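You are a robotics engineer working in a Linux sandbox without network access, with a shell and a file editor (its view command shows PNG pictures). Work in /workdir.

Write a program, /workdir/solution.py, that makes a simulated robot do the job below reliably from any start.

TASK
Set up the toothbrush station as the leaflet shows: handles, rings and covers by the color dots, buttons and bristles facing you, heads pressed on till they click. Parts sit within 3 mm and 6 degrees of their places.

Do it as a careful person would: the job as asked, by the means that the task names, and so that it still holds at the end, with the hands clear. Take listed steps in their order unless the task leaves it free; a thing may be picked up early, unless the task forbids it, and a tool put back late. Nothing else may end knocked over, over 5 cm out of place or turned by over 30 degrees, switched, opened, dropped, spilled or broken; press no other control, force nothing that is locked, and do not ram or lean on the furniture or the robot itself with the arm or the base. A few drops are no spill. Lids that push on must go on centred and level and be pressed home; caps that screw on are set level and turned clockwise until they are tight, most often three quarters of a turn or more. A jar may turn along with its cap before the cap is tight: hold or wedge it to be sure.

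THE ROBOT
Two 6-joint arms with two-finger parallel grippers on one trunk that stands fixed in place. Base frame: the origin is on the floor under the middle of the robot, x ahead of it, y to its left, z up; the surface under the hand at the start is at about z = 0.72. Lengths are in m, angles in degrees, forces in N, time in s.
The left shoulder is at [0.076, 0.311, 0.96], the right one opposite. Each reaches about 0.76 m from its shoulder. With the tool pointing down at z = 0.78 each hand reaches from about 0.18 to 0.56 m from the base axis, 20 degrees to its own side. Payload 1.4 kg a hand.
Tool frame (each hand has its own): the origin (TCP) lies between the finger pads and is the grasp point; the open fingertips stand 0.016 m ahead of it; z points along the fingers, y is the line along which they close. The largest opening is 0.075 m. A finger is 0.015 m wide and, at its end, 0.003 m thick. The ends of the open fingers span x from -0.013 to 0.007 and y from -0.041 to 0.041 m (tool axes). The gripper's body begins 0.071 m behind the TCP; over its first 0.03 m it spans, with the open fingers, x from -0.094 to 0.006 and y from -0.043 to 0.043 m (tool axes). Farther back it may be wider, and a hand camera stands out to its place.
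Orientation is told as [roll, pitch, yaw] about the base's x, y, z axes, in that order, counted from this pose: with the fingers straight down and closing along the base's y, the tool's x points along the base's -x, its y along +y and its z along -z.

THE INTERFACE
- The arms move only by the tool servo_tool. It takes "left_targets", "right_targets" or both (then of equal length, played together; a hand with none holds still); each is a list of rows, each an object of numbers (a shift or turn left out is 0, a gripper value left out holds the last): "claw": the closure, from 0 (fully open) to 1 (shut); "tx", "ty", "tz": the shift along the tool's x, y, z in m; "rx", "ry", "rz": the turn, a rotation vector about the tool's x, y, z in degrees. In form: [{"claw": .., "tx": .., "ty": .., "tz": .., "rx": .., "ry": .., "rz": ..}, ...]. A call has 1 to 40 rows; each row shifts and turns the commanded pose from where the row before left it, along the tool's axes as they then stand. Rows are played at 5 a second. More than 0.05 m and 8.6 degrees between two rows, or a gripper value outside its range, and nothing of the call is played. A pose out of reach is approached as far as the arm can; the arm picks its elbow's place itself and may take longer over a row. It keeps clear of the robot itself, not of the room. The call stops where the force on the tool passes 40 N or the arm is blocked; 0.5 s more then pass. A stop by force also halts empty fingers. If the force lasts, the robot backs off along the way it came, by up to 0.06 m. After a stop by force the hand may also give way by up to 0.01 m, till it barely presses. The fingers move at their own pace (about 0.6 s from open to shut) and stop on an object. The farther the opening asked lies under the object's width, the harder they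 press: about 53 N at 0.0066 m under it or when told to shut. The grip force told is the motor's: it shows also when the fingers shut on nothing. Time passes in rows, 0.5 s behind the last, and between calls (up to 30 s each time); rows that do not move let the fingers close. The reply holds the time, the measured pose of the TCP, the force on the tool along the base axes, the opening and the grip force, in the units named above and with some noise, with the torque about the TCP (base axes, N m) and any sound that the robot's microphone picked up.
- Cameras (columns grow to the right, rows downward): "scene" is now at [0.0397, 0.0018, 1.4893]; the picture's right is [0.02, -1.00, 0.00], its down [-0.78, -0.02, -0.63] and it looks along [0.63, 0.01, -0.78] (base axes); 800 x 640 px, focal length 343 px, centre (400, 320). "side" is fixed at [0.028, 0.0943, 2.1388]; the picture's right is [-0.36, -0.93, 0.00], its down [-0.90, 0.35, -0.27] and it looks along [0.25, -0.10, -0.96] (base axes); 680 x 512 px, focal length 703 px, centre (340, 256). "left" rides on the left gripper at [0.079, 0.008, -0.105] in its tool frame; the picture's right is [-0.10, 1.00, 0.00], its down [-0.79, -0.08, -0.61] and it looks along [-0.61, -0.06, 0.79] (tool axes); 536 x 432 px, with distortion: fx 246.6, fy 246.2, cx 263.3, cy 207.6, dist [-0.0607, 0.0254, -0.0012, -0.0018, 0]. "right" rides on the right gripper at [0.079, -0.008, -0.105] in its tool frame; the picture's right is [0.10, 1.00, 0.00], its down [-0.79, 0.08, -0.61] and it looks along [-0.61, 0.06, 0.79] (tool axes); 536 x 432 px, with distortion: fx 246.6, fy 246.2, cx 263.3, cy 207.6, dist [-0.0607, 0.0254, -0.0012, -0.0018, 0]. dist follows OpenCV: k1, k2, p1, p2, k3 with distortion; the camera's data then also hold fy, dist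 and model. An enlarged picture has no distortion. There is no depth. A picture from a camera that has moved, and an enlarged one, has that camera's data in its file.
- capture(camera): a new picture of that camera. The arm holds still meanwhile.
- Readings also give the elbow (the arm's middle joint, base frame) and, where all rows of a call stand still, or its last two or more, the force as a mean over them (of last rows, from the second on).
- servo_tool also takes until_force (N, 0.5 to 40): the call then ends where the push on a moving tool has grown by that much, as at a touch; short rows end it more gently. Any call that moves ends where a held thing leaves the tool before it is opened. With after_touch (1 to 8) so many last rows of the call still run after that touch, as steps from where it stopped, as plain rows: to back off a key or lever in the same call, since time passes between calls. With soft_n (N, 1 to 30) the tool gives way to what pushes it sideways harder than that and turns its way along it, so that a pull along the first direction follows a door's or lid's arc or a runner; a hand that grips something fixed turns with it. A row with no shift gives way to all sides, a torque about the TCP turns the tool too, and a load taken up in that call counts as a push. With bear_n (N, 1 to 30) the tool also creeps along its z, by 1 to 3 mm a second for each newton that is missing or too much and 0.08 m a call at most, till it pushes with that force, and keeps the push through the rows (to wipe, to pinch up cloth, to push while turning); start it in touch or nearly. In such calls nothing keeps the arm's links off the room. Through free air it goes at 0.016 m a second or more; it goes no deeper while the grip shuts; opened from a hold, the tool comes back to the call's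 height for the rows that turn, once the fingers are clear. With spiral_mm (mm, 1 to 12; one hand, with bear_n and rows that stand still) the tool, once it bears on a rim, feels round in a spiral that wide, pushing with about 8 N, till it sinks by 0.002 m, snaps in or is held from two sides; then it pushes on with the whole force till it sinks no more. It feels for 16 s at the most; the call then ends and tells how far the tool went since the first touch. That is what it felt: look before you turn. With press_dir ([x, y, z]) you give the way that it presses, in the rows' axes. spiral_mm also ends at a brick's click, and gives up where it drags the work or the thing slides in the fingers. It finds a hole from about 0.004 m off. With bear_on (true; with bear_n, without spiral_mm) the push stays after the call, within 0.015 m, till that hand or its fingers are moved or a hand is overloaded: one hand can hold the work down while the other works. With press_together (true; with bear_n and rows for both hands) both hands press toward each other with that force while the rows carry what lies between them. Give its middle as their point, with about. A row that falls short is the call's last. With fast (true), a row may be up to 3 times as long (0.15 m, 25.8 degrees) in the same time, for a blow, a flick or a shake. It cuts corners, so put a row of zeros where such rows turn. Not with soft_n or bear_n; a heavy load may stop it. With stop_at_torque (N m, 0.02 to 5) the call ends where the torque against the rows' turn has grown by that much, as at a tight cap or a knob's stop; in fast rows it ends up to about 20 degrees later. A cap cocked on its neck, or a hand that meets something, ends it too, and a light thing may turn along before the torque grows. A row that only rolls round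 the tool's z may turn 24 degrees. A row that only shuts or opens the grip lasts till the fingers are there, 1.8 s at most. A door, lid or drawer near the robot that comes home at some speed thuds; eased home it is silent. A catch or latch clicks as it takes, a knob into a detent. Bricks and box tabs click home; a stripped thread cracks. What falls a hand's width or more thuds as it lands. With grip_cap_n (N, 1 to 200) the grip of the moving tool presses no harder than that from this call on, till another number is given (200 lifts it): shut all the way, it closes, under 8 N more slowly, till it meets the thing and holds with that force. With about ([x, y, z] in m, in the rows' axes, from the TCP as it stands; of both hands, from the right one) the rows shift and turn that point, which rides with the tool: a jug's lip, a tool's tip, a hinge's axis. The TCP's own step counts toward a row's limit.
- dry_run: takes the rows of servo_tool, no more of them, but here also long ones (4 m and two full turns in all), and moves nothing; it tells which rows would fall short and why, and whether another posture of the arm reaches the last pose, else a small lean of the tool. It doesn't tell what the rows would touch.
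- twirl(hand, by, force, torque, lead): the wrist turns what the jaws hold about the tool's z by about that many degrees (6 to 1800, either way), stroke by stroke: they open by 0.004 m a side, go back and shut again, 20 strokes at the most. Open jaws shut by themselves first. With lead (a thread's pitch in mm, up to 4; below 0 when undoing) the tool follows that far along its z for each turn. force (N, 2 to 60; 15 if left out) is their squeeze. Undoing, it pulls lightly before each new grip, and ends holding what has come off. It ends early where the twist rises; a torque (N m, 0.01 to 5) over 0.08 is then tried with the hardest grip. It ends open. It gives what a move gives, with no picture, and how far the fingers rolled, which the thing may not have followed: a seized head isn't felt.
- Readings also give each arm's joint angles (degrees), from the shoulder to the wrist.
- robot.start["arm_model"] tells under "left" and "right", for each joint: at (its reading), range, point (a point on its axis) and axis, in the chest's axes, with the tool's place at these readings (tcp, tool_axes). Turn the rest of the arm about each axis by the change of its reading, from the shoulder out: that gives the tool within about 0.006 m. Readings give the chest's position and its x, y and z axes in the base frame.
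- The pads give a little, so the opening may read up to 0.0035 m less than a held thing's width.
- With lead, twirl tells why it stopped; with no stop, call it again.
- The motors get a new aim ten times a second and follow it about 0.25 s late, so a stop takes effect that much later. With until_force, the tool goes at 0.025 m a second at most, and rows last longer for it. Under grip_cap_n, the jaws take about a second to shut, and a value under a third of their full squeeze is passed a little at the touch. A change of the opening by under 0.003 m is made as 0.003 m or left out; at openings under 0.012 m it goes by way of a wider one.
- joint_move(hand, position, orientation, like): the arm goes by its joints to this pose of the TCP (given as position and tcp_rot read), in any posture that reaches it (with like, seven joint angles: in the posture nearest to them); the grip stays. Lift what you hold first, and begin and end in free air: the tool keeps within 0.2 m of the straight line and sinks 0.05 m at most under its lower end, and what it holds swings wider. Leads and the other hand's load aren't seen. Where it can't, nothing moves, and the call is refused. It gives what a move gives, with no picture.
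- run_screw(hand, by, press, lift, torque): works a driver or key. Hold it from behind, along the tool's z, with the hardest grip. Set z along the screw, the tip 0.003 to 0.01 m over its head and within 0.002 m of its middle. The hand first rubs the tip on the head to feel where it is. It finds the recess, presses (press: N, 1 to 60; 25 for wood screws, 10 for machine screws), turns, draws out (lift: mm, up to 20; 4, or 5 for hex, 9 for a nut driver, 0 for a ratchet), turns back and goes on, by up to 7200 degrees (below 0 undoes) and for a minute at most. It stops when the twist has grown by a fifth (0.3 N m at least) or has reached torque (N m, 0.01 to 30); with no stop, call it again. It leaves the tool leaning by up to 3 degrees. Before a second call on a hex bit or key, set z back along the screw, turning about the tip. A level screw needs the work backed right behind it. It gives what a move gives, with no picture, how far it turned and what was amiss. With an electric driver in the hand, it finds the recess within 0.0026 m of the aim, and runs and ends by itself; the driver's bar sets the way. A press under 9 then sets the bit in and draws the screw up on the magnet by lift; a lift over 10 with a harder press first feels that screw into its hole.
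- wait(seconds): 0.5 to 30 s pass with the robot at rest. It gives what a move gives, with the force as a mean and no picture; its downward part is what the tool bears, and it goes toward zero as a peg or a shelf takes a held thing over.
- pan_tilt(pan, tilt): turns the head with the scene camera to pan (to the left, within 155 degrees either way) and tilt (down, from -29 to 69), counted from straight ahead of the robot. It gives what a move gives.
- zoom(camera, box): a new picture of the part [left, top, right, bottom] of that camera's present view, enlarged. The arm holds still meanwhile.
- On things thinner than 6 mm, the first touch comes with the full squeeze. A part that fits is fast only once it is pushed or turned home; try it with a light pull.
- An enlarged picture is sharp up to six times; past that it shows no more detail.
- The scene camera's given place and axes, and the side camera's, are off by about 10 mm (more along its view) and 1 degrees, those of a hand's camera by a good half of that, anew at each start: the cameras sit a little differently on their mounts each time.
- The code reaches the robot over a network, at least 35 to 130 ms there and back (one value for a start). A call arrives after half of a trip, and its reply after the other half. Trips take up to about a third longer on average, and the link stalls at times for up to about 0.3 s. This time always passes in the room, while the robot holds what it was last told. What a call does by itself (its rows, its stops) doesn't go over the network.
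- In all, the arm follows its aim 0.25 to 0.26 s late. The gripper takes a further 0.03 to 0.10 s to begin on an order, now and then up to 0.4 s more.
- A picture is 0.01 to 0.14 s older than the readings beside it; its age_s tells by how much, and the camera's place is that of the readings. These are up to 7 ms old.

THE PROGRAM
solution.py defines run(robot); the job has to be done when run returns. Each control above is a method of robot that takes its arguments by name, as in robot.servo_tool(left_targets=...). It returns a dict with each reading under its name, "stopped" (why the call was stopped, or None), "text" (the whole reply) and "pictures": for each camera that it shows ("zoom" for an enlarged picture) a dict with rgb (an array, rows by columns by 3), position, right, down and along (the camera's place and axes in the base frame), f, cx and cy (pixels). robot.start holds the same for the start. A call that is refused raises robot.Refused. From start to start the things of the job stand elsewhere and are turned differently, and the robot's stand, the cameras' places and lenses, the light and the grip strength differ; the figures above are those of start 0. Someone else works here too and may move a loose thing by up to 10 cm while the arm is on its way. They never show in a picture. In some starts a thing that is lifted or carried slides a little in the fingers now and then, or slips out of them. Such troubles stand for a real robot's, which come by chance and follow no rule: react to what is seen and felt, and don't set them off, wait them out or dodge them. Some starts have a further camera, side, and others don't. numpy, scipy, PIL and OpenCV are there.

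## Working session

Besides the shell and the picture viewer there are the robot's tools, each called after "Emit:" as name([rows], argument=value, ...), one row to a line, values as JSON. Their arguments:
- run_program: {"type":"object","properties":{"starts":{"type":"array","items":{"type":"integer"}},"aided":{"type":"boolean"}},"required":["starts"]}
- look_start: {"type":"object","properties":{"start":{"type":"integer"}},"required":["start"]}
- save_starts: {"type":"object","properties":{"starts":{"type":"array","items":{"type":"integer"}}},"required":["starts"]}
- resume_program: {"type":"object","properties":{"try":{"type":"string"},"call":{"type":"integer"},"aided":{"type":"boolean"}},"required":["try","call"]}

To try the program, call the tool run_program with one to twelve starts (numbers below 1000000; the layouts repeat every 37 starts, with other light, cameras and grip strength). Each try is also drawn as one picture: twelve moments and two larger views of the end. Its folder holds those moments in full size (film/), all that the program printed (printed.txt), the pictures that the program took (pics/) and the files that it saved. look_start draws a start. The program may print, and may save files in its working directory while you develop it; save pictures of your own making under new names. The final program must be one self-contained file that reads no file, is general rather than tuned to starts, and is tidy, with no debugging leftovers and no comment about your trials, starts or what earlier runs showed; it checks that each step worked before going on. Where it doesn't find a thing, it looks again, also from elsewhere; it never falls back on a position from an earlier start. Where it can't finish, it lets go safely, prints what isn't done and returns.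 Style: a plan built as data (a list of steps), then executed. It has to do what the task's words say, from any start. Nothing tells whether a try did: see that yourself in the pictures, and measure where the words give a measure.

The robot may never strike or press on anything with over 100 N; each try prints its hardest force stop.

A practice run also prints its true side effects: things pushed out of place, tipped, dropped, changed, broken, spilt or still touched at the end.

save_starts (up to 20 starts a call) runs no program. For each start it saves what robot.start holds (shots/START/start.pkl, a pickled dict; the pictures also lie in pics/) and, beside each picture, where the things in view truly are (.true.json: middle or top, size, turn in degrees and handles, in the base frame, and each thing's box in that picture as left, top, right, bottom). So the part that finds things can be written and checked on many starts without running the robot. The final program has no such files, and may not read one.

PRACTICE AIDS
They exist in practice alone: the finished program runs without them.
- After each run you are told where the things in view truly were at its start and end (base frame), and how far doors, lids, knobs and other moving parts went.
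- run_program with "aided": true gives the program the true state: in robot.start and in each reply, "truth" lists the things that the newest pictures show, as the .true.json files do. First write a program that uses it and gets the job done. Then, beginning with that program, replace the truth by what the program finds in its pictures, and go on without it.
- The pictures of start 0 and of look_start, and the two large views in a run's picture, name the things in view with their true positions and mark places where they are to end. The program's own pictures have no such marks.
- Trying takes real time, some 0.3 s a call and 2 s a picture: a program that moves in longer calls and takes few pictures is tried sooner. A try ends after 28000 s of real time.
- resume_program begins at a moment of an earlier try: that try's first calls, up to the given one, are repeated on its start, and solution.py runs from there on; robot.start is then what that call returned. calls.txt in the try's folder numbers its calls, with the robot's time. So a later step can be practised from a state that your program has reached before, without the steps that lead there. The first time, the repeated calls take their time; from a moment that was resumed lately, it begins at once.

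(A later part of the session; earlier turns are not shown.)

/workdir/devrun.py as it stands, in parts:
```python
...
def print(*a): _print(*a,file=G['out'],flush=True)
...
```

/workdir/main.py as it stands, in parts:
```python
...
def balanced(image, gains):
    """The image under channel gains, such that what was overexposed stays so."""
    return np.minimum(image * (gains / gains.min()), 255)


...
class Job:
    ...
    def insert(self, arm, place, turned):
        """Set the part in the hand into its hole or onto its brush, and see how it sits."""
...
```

Emit:
save_starts(starts=[220,221,222,223,224,225,226,227,228,229,230,231,232,233,234,235,236,237,238,239])

```text
shots/220: start.pkl, pics/000_scene.true.json, pics/000_right.true.json, pics/000_left.true.json, pics/000_side.true.json
shots/221: start.pkl, pics/000_scene.true.json, pics/000_right.true.json, pics/000_left.true.json, pics/000_side.true.json
shots/222: start.pkl, pics/000_scene.true.json, pics/000_right.true.json, pics/000_left.true.json, pics/000_side.true.json
shots/223: start.pkl, pics/000_scene.true.json, pics/000_right.true.json, pics/000_left.true.json, pics/000_side.true.json
shots/224: start.pkl, pics/000_scene.true.json, pics/000_right.true.json, pics/000_left.true.json, pics/000_side.true.json
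shots/225: start.pkl, pics/000_scene.true.json, pics/000_right.true.json, pics/000_left.true.json, pics/000_side.true.json
shots/226: start.pkl, pics/000_scene.true.json, pics/000_right.true.json, pics/000_left.true.json, pics/000_side.true.json
shots/227: start.pkl, pics/000_scene.true.json, pics/000_right.true.json, pics/000_left.true.json, pics/000_side.true.json
shots/228: start.pkl, pics/000_scene.true.json, pics/000_right.true.json, pics/000_left.true.json, pics/000_side.true.json
shots/229: start.pkl, pics/000_scene.true.json, pics/000_right.true.json, pics/000_left.true.json, pics/000_side.true.json
shots/230: start.pkl, pics/000_scene.true.json, pics/000_right.true.json, pics/000_left.true.json, pics/000_side.true.json
shots/231: start.pkl, pics/000_scene.true.json, pics/000_right.true.json, pics/000_left.true.json, pics/000_side.true.json
shots/232: start.pkl, pics/000_scene.true.json, pics/000_right.true.json, pics/000_left.true.json, pics/000_side.true.json
shots/233: start.pkl, pics/000_scene.true.json, pics/000_right.true.json, pics/000_left.true.json, pics/000_side.true.json
shots/234: start.pkl, pics/000_scene.true.json, pics/000_right.true.json, pics/000_left.true.json, pics/000_side.true.json
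shots/235: start.pkl, pics/000_scene.true.json, pics/000_right.true.json, pics/000_left.true.json, pics/000_side.true.json
shots/236: start.pkl, pics/000_scene.true.json, pics/000_right.true.json, pics/000_left.true.json, pics/000_side.true.json
shots/237: start.pkl, pics/000_scene.true.json, pics/000_right.true.json, pics/000_left.true.json, pics/000_side.true.json
shots/238: start.pkl, pics/000_scene.true.json, pics/000_right.true.json, pics/000_left.true.json, pics/000_side.true.json
shots/239: start.pkl, pics/000_scene.true.json, pics/000_right.true.json, pics/000_left.true.json, pics/000_side.true.json
```

Emit:
save_starts(starts=[240,241,242,243,244,245,246,247,248,249,250,251,252,253,254,255,256,257,258,259])

```text
shots/240: start.pkl, pics/000_scene.true.json, pics/000_right.true.json, pics/000_left.true.json, pics/000_side.true.json
shots/241: start.pkl, pics/000_scene.true.json, pics/000_right.true.json, pics/000_left.true.json, pics/000_side.true.json
shots/242: start.pkl, pics/000_scene.true.json, pics/000_right.true.json, pics/000_left.true.json, pics/000_side.true.json
shots/243: start.pkl, pics/000_scene.true.json, pics/000_right.true.json, pics/000_left.true.json, pics/000_side.true.json
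shots/244: start.pkl, pics/000_scene.true.json, pics/000_right.true.json, pics/000_left.true.json, pics/000_side.true.json
shots/245: start.pkl, pics/000_scene.true.json, pics/000_right.true.json, pics/000_left.true.json, pics/000_side.true.json
shots/246: start.pkl, pics/000_scene.true.json, pics/000_right.true.json, pics/000_left.true.json, pics/000_side.true.json
shots/247: start.pkl, pics/000_scene.true.json, pics/000_right.true.json, pics/000_left.true.json, pics/000_side.true.json
shots/248: start.pkl, pics/000_scene.true.json, pics/000_right.true.json, pics/000_left.true.json, pics/000_side.true.json
shots/249: start.pkl, pics/000_scene.true.json, pics/000_right.true.json, pics/000_left.true.json, pics/000_side.true.json
shots/250: start.pkl, pics/000_scene.true.json, pics/000_right.true.json, pics/000_left.true.json, pics/000_side.true.json
shots/251: start.pkl, pics/000_scene.true.json, pics/000_right.true.json, pics/000_left.true.json, pics/000_side.true.json
shots/252: start.pkl, pics/000_scene.true.json, pics/000_right.true.json, pics/000_left.true.json, pics/000_side.true.json
shots/253: start.pkl, pics/000_scene.true.json, pics/000_right.true.json, pics/000_left.true.json, pics/000_side.true.json
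shots/254: start.pkl, pics/000_scene.true.json, pics/000_right.true.json, pics/000_left.true.json, pics/000_side.true.json
shots/255: start.pkl, pics/000_scene.true.json, pics/000_right.true.json, pics/000_left.true.json, pics/000_side.true.json
shots/256: start.pkl, pics/000_scene.true.json, pics/000_right.true.json, pics/000_left.true.json, pics/000_side.true.json
shots/257: start.pkl, pics/000_scene.true.json, pics/000_right.true.json, pics/000_left.true.json, pics/000_side.true.json
shots/258: start.pkl, pics/000_scene.true.json, pics/000_right.true.json, pics/000_left.true.json, pics/000_side.true.json
shots/259: start.pkl, pics/000_scene.true.json, pics/000_right.true.json, pics/000_left.true.json, pics/000_side.true.json
```

```bash
cd /workdir; ls shots | sort -n | tr '\n' ' '; du -sh shots; head -c 900 shots/35/pics/000_scene.true.json
```

```text
0 1 2 3 4 5 6 7 8 9 10 11 35 200 201 202 203 204 205 206 207 208 209 210 211 212 213 214 215 216 217 218 219 220 221 222 223 224 225 226 227 228 229 230 231 232 233 234 235 236 237 238 239 240 241 242 243 244 245 246 247 248 249 250 251 252 253 254 255 256 257 258 259 423M	shots
{"time_s": 0.0, "things": [{"name": "blue toothbrush handle", "centre": [0.35, -0.344, 0.745], "size": [0.026, 0.026, 0.147], "yaw": -90.0, "tilt": 90, "foot_top_z": [0.731, 0.759], "box": [542, 270, 569, 335]}, {"name": "blue name ring", "centre": [0.529, 0.11, 0.743], "size": [0.02, 0.02, 0.006], "yaw": -90.0, "tilt": 0, "foot_top_z": [0.74, 0.746], "box": [329, 244, 338, 252]}, {"name": "blue bristle cover", "centre": [0.556, -0.425, 0.747], "size": [0.025, 0.025, 0.031], "yaw": 114.0, "tilt": 0, "foot_top_z": [0.732, 0.763], "box": [557, 209, 573, 226]}, {"name": "green toothbrush handle", "centre": [0.351, 0.271, 0.745], "size": [0.026,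 0.026, 0.147], "yaw": -90.0, "tilt": 90, "foot_top_z": [0.731, 0.759], "box": [248, 295, 264, 363]}, {"name": "green name ring", "centre": [0.529, -0.302, 0.743], "size": [0.02, 0.02, 0.006], "yaw": -90.0, "tilt": 0, "foot_top_z": [0.74, 0.746], "box
```

```bash
cd /workdir && python - <<'EOF'
import cv2,numpy as np
ns=[35]+list(range(200,260))+[0,1]
ims=[]
for n in ns:
    im=cv2.imread(f'shots/{n}/pics/000_scene.png'); im=cv2.resize(im[110:470,150:660],(204,144),interpolation=cv2.INTER_AREA)
    cv2.putText(im,str(n),(2,12),0,0.45,(0,0,0),3);cv2.putText(im,str(n),(2,12),0,0.45,(255,255,255),1); ims.append(im)
cv2.imwrite('tmp/a.png',np.vstack([np.hstack(ims[i:i+7]) for i in range(0,63,7)]))
EOF
```

```text
(no output)
```

View /workdir/tmp/a.png

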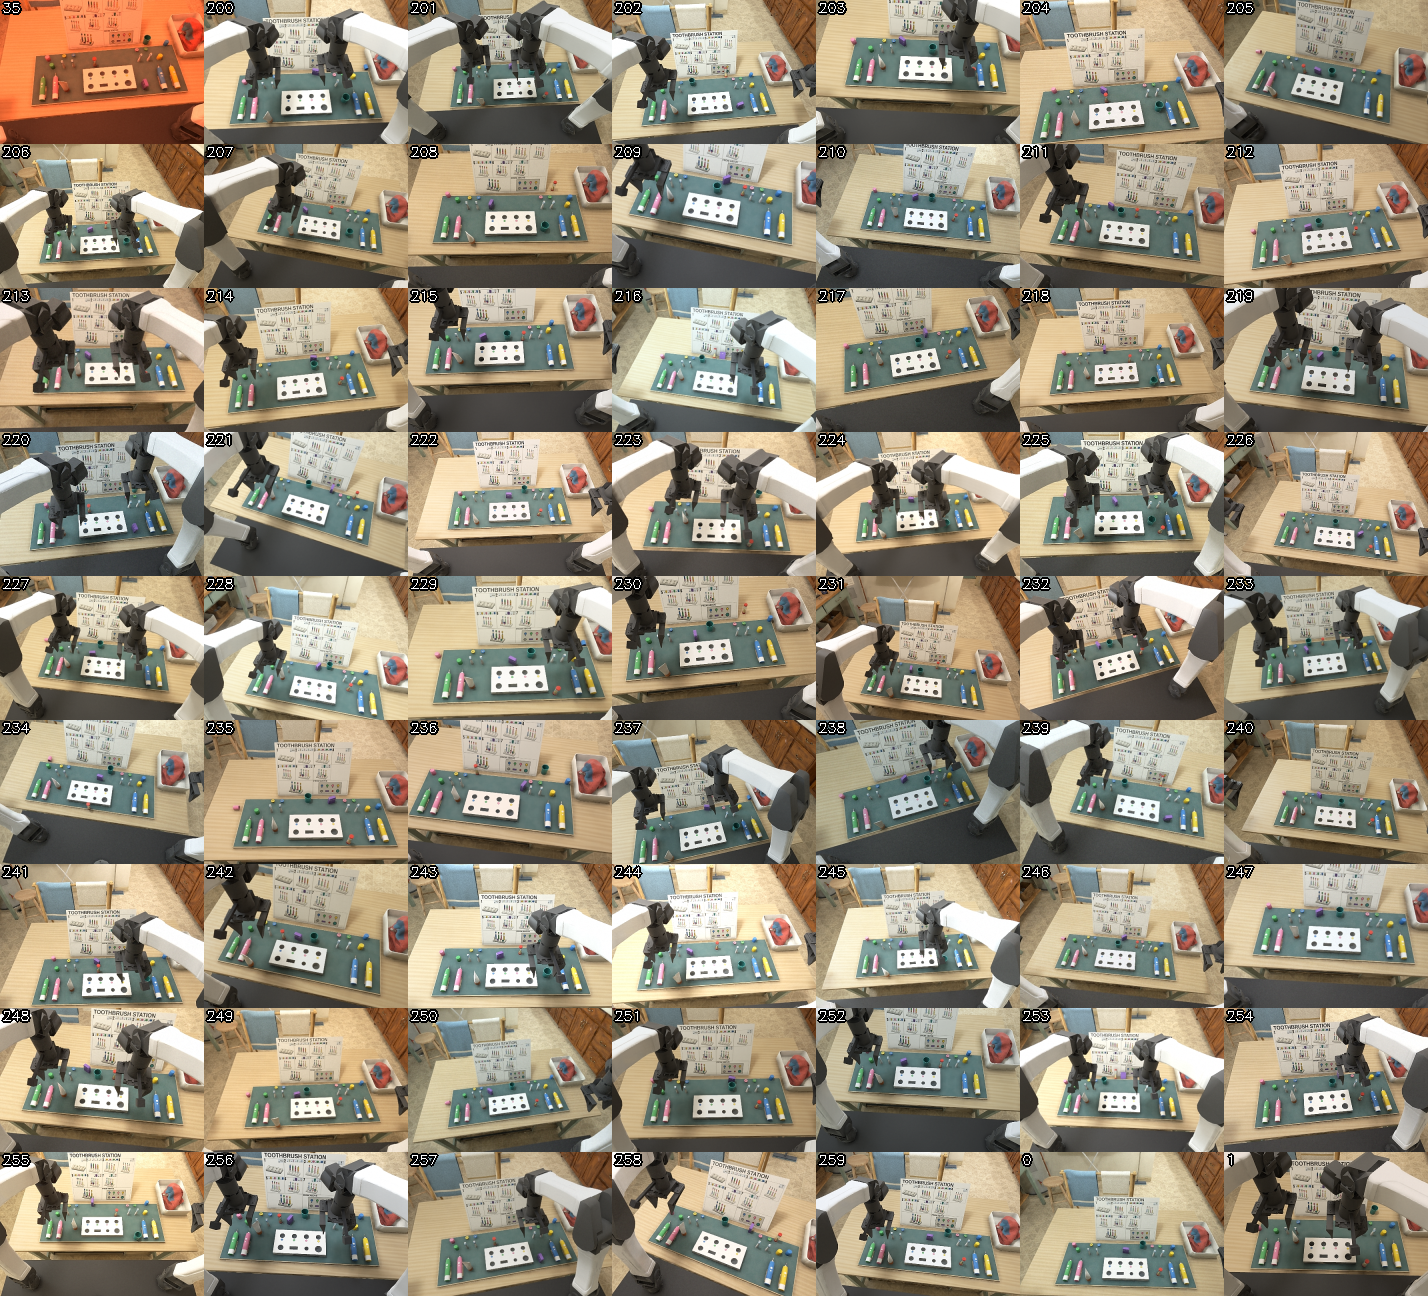

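```bash
cd /workdir && python - <<'EOF'
import cv2,numpy as np
d='runs/037_start35/pics/'
fs=[d+n for n in ('000_scene.png','000_left.png','000_right.png','000_side.png','010_scene.png','001_left.png','020_scene.png','025_scene.png')]+['shots/35/pics/000_scene.png']
ims=[cv2.resize(cv2.imread(n),(480,384),interpolation=cv2.INTER_AREA) for n in fs]
for n,i in zip(fs,ims): print(n,i.reshape(-1,3).mean(0)[::-1].round())
cv2.imwrite('tmp/a.png',np.vstack([np.hstack(ims[i:i+3]) for i in (0,3,6)]))
EOF
```

```text
runs/037_start35/pics/000_scene.png [179.  88.  48.]
runs/037_start35/pics/000_left.png [125. 124. 108.]
runs/037_start35/pics/000_right.png [133. 126. 112.]
runs/037_start35/pics/000_side.png [119. 116. 102.]
runs/037_start35/pics/010_scene.png [178.  87.  48.]
runs/037_start35/pics/001_left.png [106. 106.  92.]
runs/037_start35/pics/020_scene.png [189.  97.  55.]
runs/037_start35/pics/025_scene.png [188.  93.  51.]
shots/35/pics/000_scene.png [179.  88.  48.]
```

View /workdir/tmp/a.png

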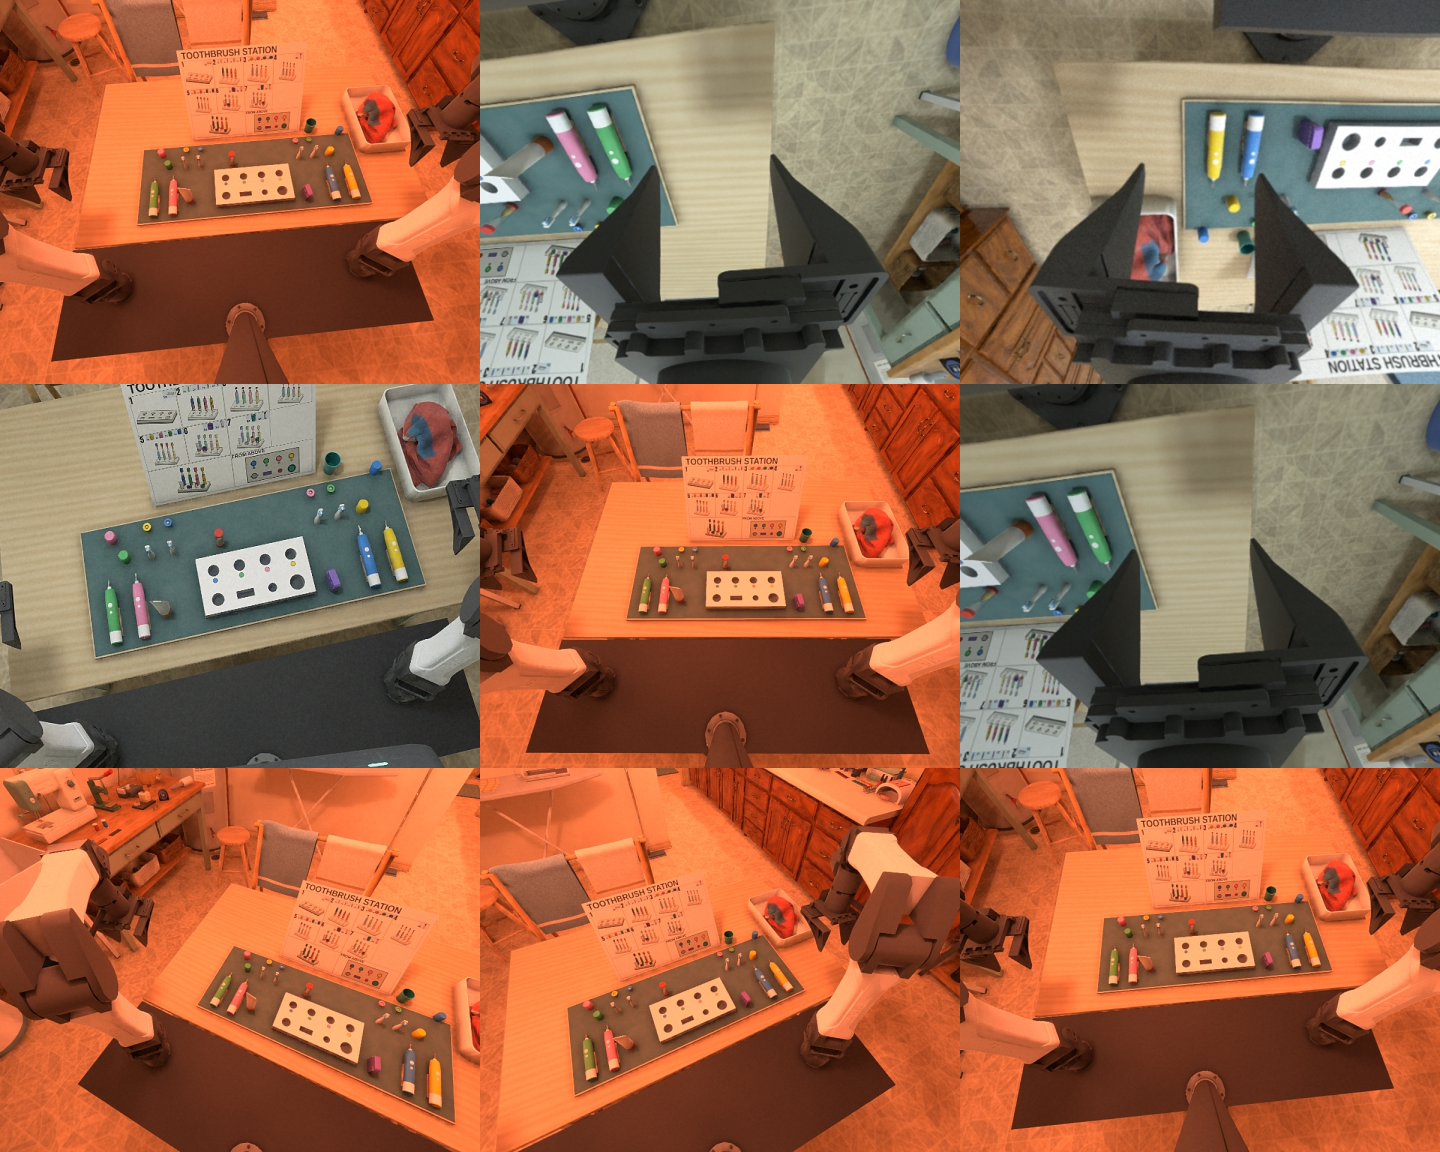

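```bash
cd /workdir && python - <<'EOF'
import cv2,numpy as np,glob,os
np.set_printoptions(precision=2,suppress=True,linewidth=200)
R={}
for d in glob.glob('shots/*')+glob.glob('runs/*'):
    n=int(d.split('/')[-1].split('start')[-1])
    for c in ('scene','left','right','side'):
        f=f'{d}/pics/000_{c}.png'
        if os.path.exists(f) and (n,c) not in R:
            im=cv2.imread(f)[...,::-1].astype(float); g=cv2.cvtColor(im.astype(np.float32),cv2.COLOR_RGB2GRAY)
            m=im.reshape(-1,3).mean(0); R[n,c]=(m[0]/m[1],m[2]/m[1],m[1],(im.max(-1)>=254).mean(),np.median(abs(g-cv2.medianBlur(g,3))) )
for c in ('scene','left','right','side'):
    K=[k for k in R if k[1]==c]; A=np.array([R[k] for k in K]); print(c,len(K))
    for j,name in enumerate(('r/g','b/g','g','clip')):
        o=np.argsort(A[:,j]); print('  ',name,'median %.2f'%np.median(A[:,j]),'low',[(K[i][0],round(float(A[i,j]),2)) for i in o[:3]],'high',[(K[i][0],round(float(A[i,j]),2)) for i in o[-4:]])
EOF
```

```text
scene 102
   r/g median 1.10 low [(27, 0.99), (216, 1.02), (238, 1.02)] high [(232, 1.16), (231, 1.17), (213, 1.17), (35, 2.05)]
   b/g median 0.84 low [(35, 0.55), (76, 0.78), (249, 0.78)] high [(83, 0.9), (27, 0.91), (220, 0.91), (209, 0.91)]
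   g median 126.01 low [(35, 87.63), (10, 98.55), (34, 102.7)] high [(26, 150.33), (228, 150.78), (28, 150.8), (244, 154.15)]
   clip median 0.02 low [(233, 0.0), (10, 0.0), (238, 0.0)] high [(115, 0.11), (123, 0.11), (244, 0.16), (35, 0.19)]
left 102
   r/g median 1.07 low [(0, 0.94), (35, 1.0), (237, 1.0)] high [(251, 1.13), (247, 1.13), (246, 1.13), (139, 1.14)]
   b/g median 0.84 low [(76, 0.76), (25, 0.77), (218, 0.78)] high [(20, 0.9), (0, 0.91), (256, 0.91), (237, 0.92)]
   g median 122.62 low [(20, 93.33), (76, 96.16), (202, 96.33)] high [(229, 149.2), (25, 150.43), (11, 159.55), (225, 159.56)]
   clip median 0.00 low [(212, 0.0), (239, 0.0), (251, 0.0)] high [(206, 0.11), (25, 0.11), (11, 0.19), (225, 0.26)]
right 102
   r/g median 1.09 low [(139, 0.98), (201, 1.01), (257, 1.01)] high [(33, 1.19), (20, 1.19), (249, 1.2), (123, 1.2)]
   b/g median 0.84 low [(86, 0.76), (249, 0.76), (123, 0.77)] high [(201, 0.9), (220, 0.91), (254, 0.91), (256, 0.91)]
   g median 119.73 low [(237, 87.73), (1, 89.29), (98, 96.73)] high [(221, 148.57), (11, 148.84), (222, 155.8), (6, 160.93)]
   clip median 0.01 low [(212, 0.0), (233, 0.0), (231, 0.0)] high [(219, 0.18), (222, 0.19), (6, 0.2), (11, 0.22)]
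side 102
   r/g median 1.07 low [(220, 0.98), (256, 0.99), (250, 1.0)] high [(223, 1.13), (33, 1.13), (9, 1.17), (211, 1.23)]
   b/g median 0.85 low [(76, 0.78), (211, 0.78), (227, 0.8)] high [(83, 0.91), (8, 0.92), (220, 0.93), (256, 0.94)]
   g median 132.81 low [(10, 103.62), (256, 110.21), (241, 115.36)] high [(28, 155.38), (80, 155.72), (226, 160.58), (204, 182.92)]
   clip median 0.01 low [(256, 0.0), (6, 0.0), (241, 0.0)] high [(34, 0.09), (244, 0.14), (9, 0.17), (204, 0.36)]
```

```bash
cd /workdir && python - <<'EOF'
import cv2,numpy as np,sys
sys.path.insert(0,'.')
from main import balanced
np.set_printoptions(precision=2,suppress=True,linewidth=200)
d='runs/037_start35/pics/'
def rd(n): return cv2.imread(d+n)[...,::-1].astype(np.float32)
for n,pts in (('010_scene.png',dict(mat=(300,365),st=(440,345),dark=(400,460))),('011_zoom.png',dict(mat=(300,365),st=(440,345),dark=(400,460))),('016_zoom.png',dict(mat=(300,510),st=(440,484),dark=(400,610))),('017_zoom.png',dict(mat=(300,200),st=(520,40),dark=(400,520)))):
    im=rd(n); print(n,im.shape,im.reshape(-1,3).mean(0),{k:(np.median(im[y-3:y+4,x-3:x+4].reshape(-1,3),0)) for k,(x,y) in pts.items()})
ims=[]
for n in ('010_scene.png','011_zoom.png','016_zoom.png','017_zoom.png'):
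    ims.append(cv2.resize(balanced(rd(n),np.array([1/1.55,1,1/0.70],np.float32)),(640,512),interpolation=cv2.INTER_AREA)[...,::-1].astype(np.uint8))
cv2.imwrite('tmp/a.png',np.vstack([np.hstack(ims[:2]),np.hstack(ims[2:])]))
EOF
cat runs/037_start35/pics/011_zoom.json | head -c 600
```

```text
010_scene.png (640, 800, 3) [178.11  87.36  48.04] {'mat': array([251., 113.,  88.], dtype=float32), 'st': array([255., 183., 121.], dtype=float32), 'dark': array([108.,  51.,  30.], dtype=float32)}
011_zoom.png (640, 800, 3) [177.08  86.68  47.59] {'mat': array([251., 110.,  88.], dtype=float32), 'st': array([255., 182., 120.], dtype=float32), 'dark': array([106.,  49.,  29.], dtype=float32)}
016_zoom.png (640, 800, 3) [200.43  99.78  54.83] {'mat': array([255., 156., 104.], dtype=float32), 'st': array([255., 182., 120.], dtype=float32), 'dark': array([107.,  50.,  30.], dtype=float32)}
017_zoom.png (640, 800, 3) [149.5   75.35  43.29] {'mat': array([120.,  74.,  47.], dtype=float32), 'st': array([254., 166., 109.], dtype=float32), 'dark': array([90., 40., 24.], dtype=float32)}
{"position": [0.0253, -0.0001, 1.4739], "right": [-0.0011, -1.0, 0.0], "down": [-0.8833, 0.001, -0.4687], "along": [0.4687, -0.0005, -0.8833], "f": 386.5, "cx": 400.0, "cy": 320.0, "age_s": 0.029}
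```

View /workdir/tmp/a.png

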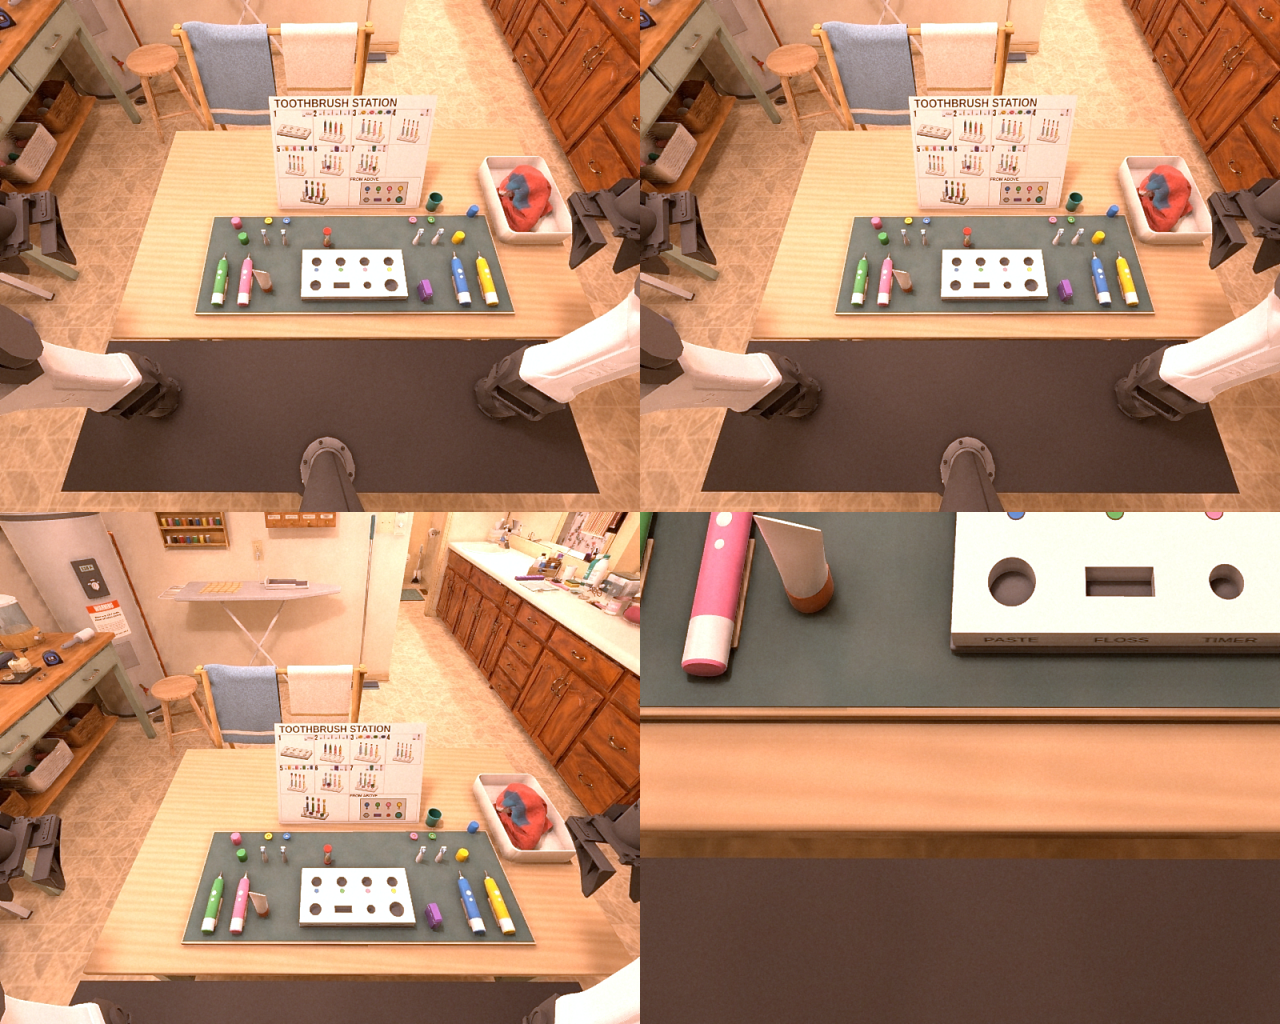

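Emit:
save_starts(starts=[260,261,262,263,264,265,266,267,268,269,270,271,272,273,274,275,276,277,278,279])

```text
shots/260: start.pkl, pics/000_scene.true.json, pics/000_right.true.json, pics/000_left.true.json, pics/000_side.true.json
shots/261: start.pkl, pics/000_scene.true.json, pics/000_right.true.json, pics/000_left.true.json, pics/000_side.true.json
shots/262: start.pkl, pics/000_scene.true.json, pics/000_right.true.json, pics/000_left.true.json, pics/000_side.true.json
shots/263: start.pkl, pics/000_scene.true.json, pics/000_right.true.json, pics/000_left.true.json, pics/000_side.true.json
shots/264: start.pkl, pics/000_scene.true.json, pics/000_right.true.json, pics/000_left.true.json, pics/000_side.true.json
shots/265: start.pkl, pics/000_scene.true.json, pics/000_right.true.json, pics/000_left.true.json, pics/000_side.true.json
shots/266: start.pkl, pics/000_scene.true.json, pics/000_right.true.json, pics/000_left.true.json, pics/000_side.true.json
shots/267: start.pkl, pics/000_scene.true.json, pics/000_right.true.json, pics/000_left.true.json, pics/000_side.true.json
shots/268: start.pkl, pics/000_scene.true.json, pics/000_right.true.json, pics/000_left.true.json, pics/000_side.true.json
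shots/269: start.pkl, pics/000_scene.true.json, pics/000_right.true.json, pics/000_left.true.json, pics/000_side.true.json
shots/270: start.pkl, pics/000_scene.true.json, pics/000_right.true.json, pics/000_left.true.json, pics/000_side.true.json
shots/271: start.pkl, pics/000_scene.true.json, pics/000_right.true.json, pics/000_left.true.json, pics/000_side.true.json
shots/272: start.pkl, pics/000_scene.true.json, pics/000_right.true.json, pics/000_left.true.json, pics/000_side.true.json
shots/273: start.pkl, pics/000_scene.true.json, pics/000_right.true.json, pics/000_left.true.json, pics/000_side.true.json
shots/274: start.pkl, pics/000_scene.true.json, pics/000_right.true.json, pics/000_left.true.json, pics/000_side.true.json
shots/275: start.pkl, pics/000_scene.true.json, pics/000_right.true.json, pics/000_left.true.json, pics/000_side.true.json
shots/276: start.pkl, pics/000_scene.true.json, pics/000_right.true.json, pics/000_left.true.json, pics/000_side.true.json
shots/277: start.pkl, pics/000_scene.true.json, pics/000_right.true.json, pics/000_left.true.json, pics/000_side.true.json
shots/278: start.pkl, pics/000_scene.true.json, pics/000_right.true.json, pics/000_left.true.json, pics/000_side.true.json
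shots/279: start.pkl, pics/000_scene.true.json, pics/000_right.true.json, pics/000_left.true.json, pics/000_side.true.json
```

Emit:
save_starts(starts=[280,281,282,283,284,285,286,287,288,289,290,291,292,293,294,295,296,297,298,299])

```text
shots/280: start.pkl, pics/000_scene.true.json, pics/000_right.true.json, pics/000_left.true.json, pics/000_side.true.json
shots/281: start.pkl, pics/000_scene.true.json, pics/000_right.true.json, pics/000_left.true.json, pics/000_side.true.json
shots/282: start.pkl, pics/000_scene.true.json, pics/000_right.true.json, pics/000_left.true.json, pics/000_side.true.json
shots/283: start.pkl, pics/000_scene.true.json, pics/000_right.true.json, pics/000_left.true.json, pics/000_side.true.json
shots/284: start.pkl, pics/000_scene.true.json, pics/000_right.true.json, pics/000_left.true.json, pics/000_side.true.json
shots/285: start.pkl, pics/000_scene.true.json, pics/000_right.true.json, pics/000_left.true.json, pics/000_side.true.json
shots/286: start.pkl, pics/000_scene.true.json, pics/000_right.true.json, pics/000_left.true.json, pics/000_side.true.json
shots/287: start.pkl, pics/000_scene.true.json, pics/000_right.true.json, pics/000_left.true.json, pics/000_side.true.json
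shots/288: start.pkl, pics/000_scene.true.json, pics/000_right.true.json, pics/000_left.true.json, pics/000_side.true.json
shots/289: start.pkl, pics/000_scene.true.json, pics/000_right.true.json, pics/000_left.true.json, pics/000_side.true.json
shots/290: start.pkl, pics/000_scene.true.json, pics/000_right.true.json, pics/000_left.true.json, pics/000_side.true.json
shots/291: start.pkl, pics/000_scene.true.json, pics/000_right.true.json, pics/000_left.true.json, pics/000_side.true.json
shots/292: start.pkl, pics/000_scene.true.json, pics/000_right.true.json, pics/000_left.true.json, pics/000_side.true.json
shots/293: start.pkl, pics/000_scene.true.json, pics/000_right.true.json, pics/000_left.true.json, pics/000_side.true.json
shots/294: start.pkl, pics/000_scene.true.json, pics/000_right.true.json, pics/000_left.true.json, pics/000_side.true.json
shots/295: start.pkl, pics/000_scene.true.json, pics/000_right.true.json, pics/000_left.true.json, pics/000_side.true.json
shots/296: start.pkl, pics/000_scene.true.json, pics/000_right.true.json, pics/000_left.true.json, pics/000_side.true.json
shots/297: start.pkl, pics/000_scene.true.json, pics/000_right.true.json, pics/000_left.true.json, pics/000_side.true.json
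shots/298: start.pkl, pics/000_scene.true.json, pics/000_right.true.json, pics/000_left.true.json, pics/000_side.true.json
shots/299: start.pkl, pics/000_scene.true.json, pics/000_right.true.json, pics/000_left.true.json, pics/000_side.true.json
```

Emit:
save_starts(starts=[300,301,302,303,304,305,306,307,308,309,310,311,312,313,314,315,316,317,318,319])

```text
shots/300: start.pkl, pics/000_scene.true.json, pics/000_right.true.json, pics/000_left.true.json, pics/000_side.true.json
shots/301: start.pkl, pics/000_scene.true.json, pics/000_right.true.json, pics/000_left.true.json, pics/000_side.true.json
shots/302: start.pkl, pics/000_scene.true.json, pics/000_right.true.json, pics/000_left.true.json, pics/000_side.true.json
shots/303: start.pkl, pics/000_scene.true.json, pics/000_right.true.json, pics/000_left.true.json, pics/000_side.true.json
shots/304: start.pkl, pics/000_scene.true.json, pics/000_right.true.json, pics/000_left.true.json, pics/000_side.true.json
shots/305: start.pkl, pics/000_scene.true.json, pics/000_right.true.json, pics/000_left.true.json, pics/000_side.true.json
shots/306: start.pkl, pics/000_scene.true.json, pics/000_right.true.json, pics/000_left.true.json, pics/000_side.true.json
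shots/307: start.pkl, pics/000_scene.true.json, pics/000_right.true.json, pics/000_left.true.json, pics/000_side.true.json
shots/308: start.pkl, pics/000_scene.true.json, pics/000_right.true.json, pics/000_left.true.json, pics/000_side.true.json
shots/309: start.pkl, pics/000_scene.true.json, pics/000_right.true.json, pics/000_left.true.json, pics/000_side.true.json
shots/310: start.pkl, pics/000_scene.true.json, pics/000_right.true.json, pics/000_left.true.json, pics/000_side.true.json
shots/311: start.pkl, pics/000_scene.true.json, pics/000_right.true.json, pics/000_left.true.json, pics/000_side.true.json
shots/312: start.pkl, pics/000_scene.true.json, pics/000_right.true.json, pics/000_left.true.json, pics/000_side.true.json
shots/313: start.pkl, pics/000_scene.true.json, pics/000_right.true.json, pics/000_left.true.json, pics/000_side.true.json
shots/314: start.pkl, pics/000_scene.true.json, pics/000_right.true.json, pics/000_left.true.json, pics/000_side.true.json
shots/315: start.pkl, pics/000_scene.true.json, pics/000_right.true.json, pics/000_left.true.json, pics/000_side.true.json
shots/316: start.pkl, pics/000_scene.true.json, pics/000_right.true.json, pics/000_left.true.json, pics/000_side.true.json
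shots/317: start.pkl, pics/000_scene.true.json, pics/000_right.true.json, pics/000_left.true.json, pics/000_side.true.json
shots/318: start.pkl, pics/000_scene.true.json, pics/000_right.true.json, pics/000_left.true.json, pics/000_side.true.json
shots/319: start.pkl, pics/000_scene.true.json, pics/000_right.true.json, pics/000_left.true.json, pics/000_side.true.json
```

Emit:
save_starts(starts=[320,321,322,323,324,325,326,327,328,329,330,331,332,333,334,335,336,337,338,339])

```text
shots/320: start.pkl, pics/000_scene.true.json, pics/000_right.true.json, pics/000_left.true.json, pics/000_side.true.json
shots/321: start.pkl, pics/000_scene.true.json, pics/000_right.true.json, pics/000_left.true.json, pics/000_side.true.json
shots/322: start.pkl, pics/000_scene.true.json, pics/000_right.true.json, pics/000_left.true.json, pics/000_side.true.json
shots/323: start.pkl, pics/000_scene.true.json, pics/000_right.true.json, pics/000_left.true.json, pics/000_side.true.json
shots/324: start.pkl, pics/000_scene.true.json, pics/000_right.true.json, pics/000_left.true.json, pics/000_side.true.json
shots/325: start.pkl, pics/000_scene.true.json, pics/000_right.true.json, pics/000_left.true.json, pics/000_side.true.json
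shots/326: start.pkl, pics/000_scene.true.json, pics/000_right.true.json, pics/000_left.true.json, pics/000_side.true.json
shots/327: start.pkl, pics/000_scene.true.json, pics/000_right.true.json, pics/000_left.true.json, pics/000_side.true.json
shots/328: start.pkl, pics/000_scene.true.json, pics/000_right.true.json, pics/000_left.true.json, pics/000_side.true.json
shots/329: start.pkl, pics/000_scene.true.json, pics/000_right.true.json, pics/000_left.true.json, pics/000_side.true.json
shots/330: start.pkl, pics/000_scene.true.json, pics/000_right.true.json, pics/000_left.true.json, pics/000_side.true.json
shots/331: start.pkl, pics/000_scene.true.json, pics/000_right.true.json, pics/000_left.true.json, pics/000_side.true.json
shots/332: start.pkl, pics/000_scene.true.json, pics/000_right.true.json, pics/000_left.true.json, pics/000_side.true.json
shots/333: start.pkl, pics/000_scene.true.json, pics/000_right.true.json, pics/000_left.true.json, pics/000_side.true.json
shots/334: start.pkl, pics/000_scene.true.json, pics/000_right.true.json, pics/000_left.true.json, pics/000_side.true.json
shots/335: start.pkl, pics/000_scene.true.json, pics/000_right.true.json, pics/000_left.true.json, pics/000_side.true.json
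shots/336: start.pkl, pics/000_scene.true.json, pics/000_right.true.json, pics/000_left.true.json, pics/000_side.true.json
shots/337: start.pkl, pics/000_scene.true.json, pics/000_right.true.json, pics/000_left.true.json, pics/000_side.true.json
shots/338: start.pkl, pics/000_scene.true.json, pics/000_right.true.json, pics/000_left.true.json, pics/000_side.true.json
shots/339: start.pkl, pics/000_scene.true.json, pics/000_right.true.json, pics/000_left.true.json, pics/000_side.true.json
```

Emit:
save_starts(starts=[340,341,342,343,344,345,346,347,348,349,350,351,352,353,354,355,356,357,358,359])

```text
shots/340: start.pkl, pics/000_scene.true.json, pics/000_right.true.json, pics/000_left.true.json, pics/000_side.true.json
shots/341: start.pkl, pics/000_scene.true.json, pics/000_right.true.json, pics/000_left.true.json, pics/000_side.true.json
shots/342: start.pkl, pics/000_scene.true.json, pics/000_right.true.json, pics/000_left.true.json, pics/000_side.true.json
shots/343: start.pkl, pics/000_scene.true.json, pics/000_right.true.json, pics/000_left.true.json, pics/000_side.true.json
shots/344: start.pkl, pics/000_scene.true.json, pics/000_right.true.json, pics/000_left.true.json, pics/000_side.true.json
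shots/345: start.pkl, pics/000_scene.true.json, pics/000_right.true.json, pics/000_left.true.json, pics/000_side.true.json
shots/346: start.pkl, pics/000_scene.true.json, pics/000_right.true.json, pics/000_left.true.json, pics/000_side.true.json
shots/347: start.pkl, pics/000_scene.true.json, pics/000_right.true.json, pics/000_left.true.json, pics/000_side.true.json
shots/348: start.pkl, pics/000_scene.true.json, pics/000_right.true.json, pics/000_left.true.json, pics/000_side.true.json
shots/349: start.pkl, pics/000_scene.true.json, pics/000_right.true.json, pics/000_left.true.json, pics/000_side.true.json
shots/350: start.pkl, pics/000_scene.true.json, pics/000_right.true.json, pics/000_left.true.json, pics/000_side.true.json
shots/351: start.pkl, pics/000_scene.true.json, pics/000_right.true.json, pics/000_left.true.json, pics/000_side.true.json
shots/352: start.pkl, pics/000_scene.true.json, pics/000_right.true.json, pics/000_left.true.json, pics/000_side.true.json
shots/353: start.pkl, pics/000_scene.true.json, pics/000_right.true.json, pics/000_left.true.json, pics/000_side.true.json
shots/354: start.pkl, pics/000_scene.true.json, pics/000_right.true.json, pics/000_left.true.json, pics/000_side.true.json
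shots/355: start.pkl, pics/000_scene.true.json, pics/000_right.true.json, pics/000_left.true.json, pics/000_side.true.json
shots/356: start.pkl, pics/000_scene.true.json, pics/000_right.true.json, pics/000_left.true.json, pics/000_side.true.json
shots/357: start.pkl, pics/000_scene.true.json, pics/000_right.true.json, pics/000_left.true.json, pics/000_side.true.json
shots/358: start.pkl, pics/000_scene.true.json, pics/000_right.true.json, pics/000_left.true.json, pics/000_side.true.json
shots/359: start.pkl, pics/000_scene.true.json, pics/000_right.true.json, pics/000_left.true.json, pics/000_side.true.json
```

Emit:
save_starts(starts=[360,361,362,363,364,365,366,367,368,369,370,371,372,373,374,375,376,377,378,379])

```text
shots/360: start.pkl, pics/000_scene.true.json, pics/000_right.true.json, pics/000_left.true.json, pics/000_side.true.json
shots/361: start.pkl, pics/000_scene.true.json, pics/000_right.true.json, pics/000_left.true.json, pics/000_side.true.json
shots/362: start.pkl, pics/000_scene.true.json, pics/000_right.true.json, pics/000_left.true.json, pics/000_side.true.json
shots/363: start.pkl, pics/000_scene.true.json, pics/000_right.true.json, pics/000_left.true.json, pics/000_side.true.json
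shots/364: start.pkl, pics/000_scene.true.json, pics/000_right.true.json, pics/000_left.true.json, pics/000_side.true.json
shots/365: start.pkl, pics/000_scene.true.json, pics/000_right.true.json, pics/000_left.true.json, pics/000_side.true.json
shots/366: start.pkl, pics/000_scene.true.json, pics/000_right.true.json, pics/000_left.true.json, pics/000_side.true.json
shots/367: start.pkl, pics/000_scene.true.json, pics/000_right.true.json, pics/000_left.true.json, pics/000_side.true.json
shots/368: start.pkl, pics/000_scene.true.json, pics/000_right.true.json, pics/000_left.true.json, pics/000_side.true.json
shots/369: start.pkl, pics/000_scene.true.json, pics/000_right.true.json, pics/000_left.true.json, pics/000_side.true.json
shots/370: start.pkl, pics/000_scene.true.json, pics/000_right.true.json, pics/000_left.true.json, pics/000_side.true.json
shots/371: start.pkl, pics/000_scene.true.json, pics/000_right.true.json, pics/000_left.true.json, pics/000_side.true.json
shots/372: start.pkl, pics/000_scene.true.json, pics/000_right.true.json, pics/000_left.true.json, pics/000_side.true.json
shots/373: start.pkl, pics/000_scene.true.json, pics/000_right.true.json, pics/000_left.true.json, pics/000_side.true.json
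shots/374: start.pkl, pics/000_scene.true.json, pics/000_right.true.json, pics/000_left.true.json, pics/000_side.true.json
shots/375: start.pkl, pics/000_scene.true.json, pics/000_right.true.json, pics/000_left.true.json, pics/000_side.true.json
shots/376: start.pkl, pics/000_scene.true.json, pics/000_right.true.json, pics/000_left.true.json, pics/000_side.true.json
shots/377: start.pkl, pics/000_scene.true.json, pics/000_right.true.json, pics/000_left.true.json, pics/000_side.true.json
shots/378: start.pkl, pics/000_scene.true.json, pics/000_right.true.json, pics/000_left.true.json, pics/000_side.true.json
shots/379: start.pkl, pics/000_scene.true.json, pics/000_right.true.json, pics/000_left.true.json, pics/000_side.true.json
```

```bash
cd /workdir && cat > tmp/cams.py <<'EOF'
import cv2,numpy as np,glob,os,pickle
R={}
for d in glob.glob('shots/*')+glob.glob('runs/*'):
    n=int(d.split('/')[-1].split('start')[-1])
    for c in ('scene','left','right','side'):
        f=f'{d}/pics/000_{c}.png'
        if os.path.exists(f) and (n,c) not in R:
            im=cv2.imread(f)[...,::-1].astype(np.float32); g=cv2.cvtColor(im,cv2.COLOR_RGB2GRAY)
            m=im.reshape(-1,3).mean(0); hf=abs(g-cv2.GaussianBlur(g,(0,0),1)); mf=abs(cv2.GaussianBlur(g,(0,0),1.5)-cv2.GaussianBlur(g,(0,0),4))
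            R[n,c]=(m[0]/m[1],m[2]/m[1],m[1],(im.max(-1)>=254).mean(),np.percentile(hf,30),np.percentile(hf,99)/np.percentile(mf,99))
pickle.dump(R,open('tmp/cams.pkl','wb'))
for c in ('scene','left','right','side'):
    K=[k for k in R if k[1]==c]; A=np.array([R[k] for k in K]); print(c,len(K))
    for j,name in enumerate(('r/g','b/g','g','clip','grain','sharp')):
        o=np.argsort(A[:,j]); s=lambda I:' '.join(f'{K[i][0]}:{A[i,j]:.2f}' for i in I); print('  ',name,'median %.2f'%np.median(A[:,j]),'| low',s(o[:3]),'| high',s(o[-4:]))
EOF
python tmp/cams.py
```

```text
scene 222
   r/g median 1.09 | low 27:0.99 300:1.00 216:1.02 | high 213:1.17 317:1.19 322:1.20 35:2.05
   b/g median 0.84 | low 35:0.55 324:0.78 375:0.78 | high 209:0.91 269:0.91 303:0.92 262:0.92
   g median 125.31 | low 344:82.56 35:87.63 10:98.55 | high 28:150.82 294:154.18 244:154.21 290:154.66
   clip median 0.02 | low 233:0.00 205:0.00 323:0.00 | high 290:0.11 294:0.14 244:0.16 35:0.19
   grain median 0.66 | low 368:0.36 219:0.37 342:0.38 | high 139:1.07 76:1.07 204:1.08 210:1.18
   sharp median 1.27 | low 305:0.77 233:0.78 250:0.79 | high 259:1.69 291:1.71 263:1.71 212:1.72
left 222
   r/g median 1.07 | low 0:0.94 293:0.95 334:0.98 | high 336:1.14 339:1.14 310:1.16 307:1.19
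   b/g median 0.84 | low 310:0.75 324:0.76 76:0.76 | high 334:0.91 237:0.92 371:0.93 338:0.96
   g median 122.20 | low 20:93.33 76:96.16 202:96.33 | high 378:156.07 328:159.54 11:159.60 225:159.61
   clip median 0.00 | low 274:0.00 251:0.00 212:0.00 | high 11:0.19 284:0.20 378:0.20 225:0.26
   grain median 0.57 | low 237:0.27 259:0.30 366:0.31 | high 318:0.94 0:0.94 335:0.98 302:1.03
   sharp median 0.69 | low 34:0.35 268:0.38 350:0.38 | high 302:1.04 216:1.05 0:1.10 335:1.11
right 222
   r/g median 1.09 | low 139:0.98 269:0.99 340:0.99 | high 20:1.19 249:1.20 123:1.20 267:1.22
   b/g median 0.84 | low 324:0.74 267:0.75 86:0.76 | high 261:0.92 294:0.93 269:0.93 340:0.94
   g median 120.83 | low 237:87.73 1:89.29 318:89.88 | high 378:156.15 262:158.30 345:158.87 6:160.99
   clip median 0.01 | low 274:0.00 212:0.00 318:0.00 | high 6:0.20 11:0.22 378:0.22 345:0.26
   grain median 0.56 | low 348:0.32 220:0.32 349:0.33 | high 260:0.95 278:0.97 318:0.99 230:1.00
   sharp median 0.67 | low 270:0.36 83:0.37 299:0.37 | high 336:1.05 309:1.06 318:1.14 26:1.15
side 222
   r/g median 1.06 | low 260:0.95 371:0.97 343:0.98 | high 33:1.13 9:1.17 273:1.19 211:1.23
   b/g median 0.85 | low 375:0.78 76:0.78 211:0.78 | high 256:0.94 260:0.94 294:0.94 371:0.96
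   g median 133.51 | low 334:101.67 10:103.62 269:104.96 | high 375:163.18 337:167.98 264:179.93 204:183.17
   clip median 0.01 | low 256:0.00 6:0.00 269:0.00 | high 9:0.17 337:0.23 264:0.24 204:0.36
   grain median 0.60 | low 204:0.27 367:0.30 350:0.32 | high 322:1.04 139:1.06 233:1.12 359:1.13
   sharp median 1.21 | low 245:0.72 350:0.72 335:0.73 | high 263:1.77 32:1.78 371:1.82 365:1.83
```

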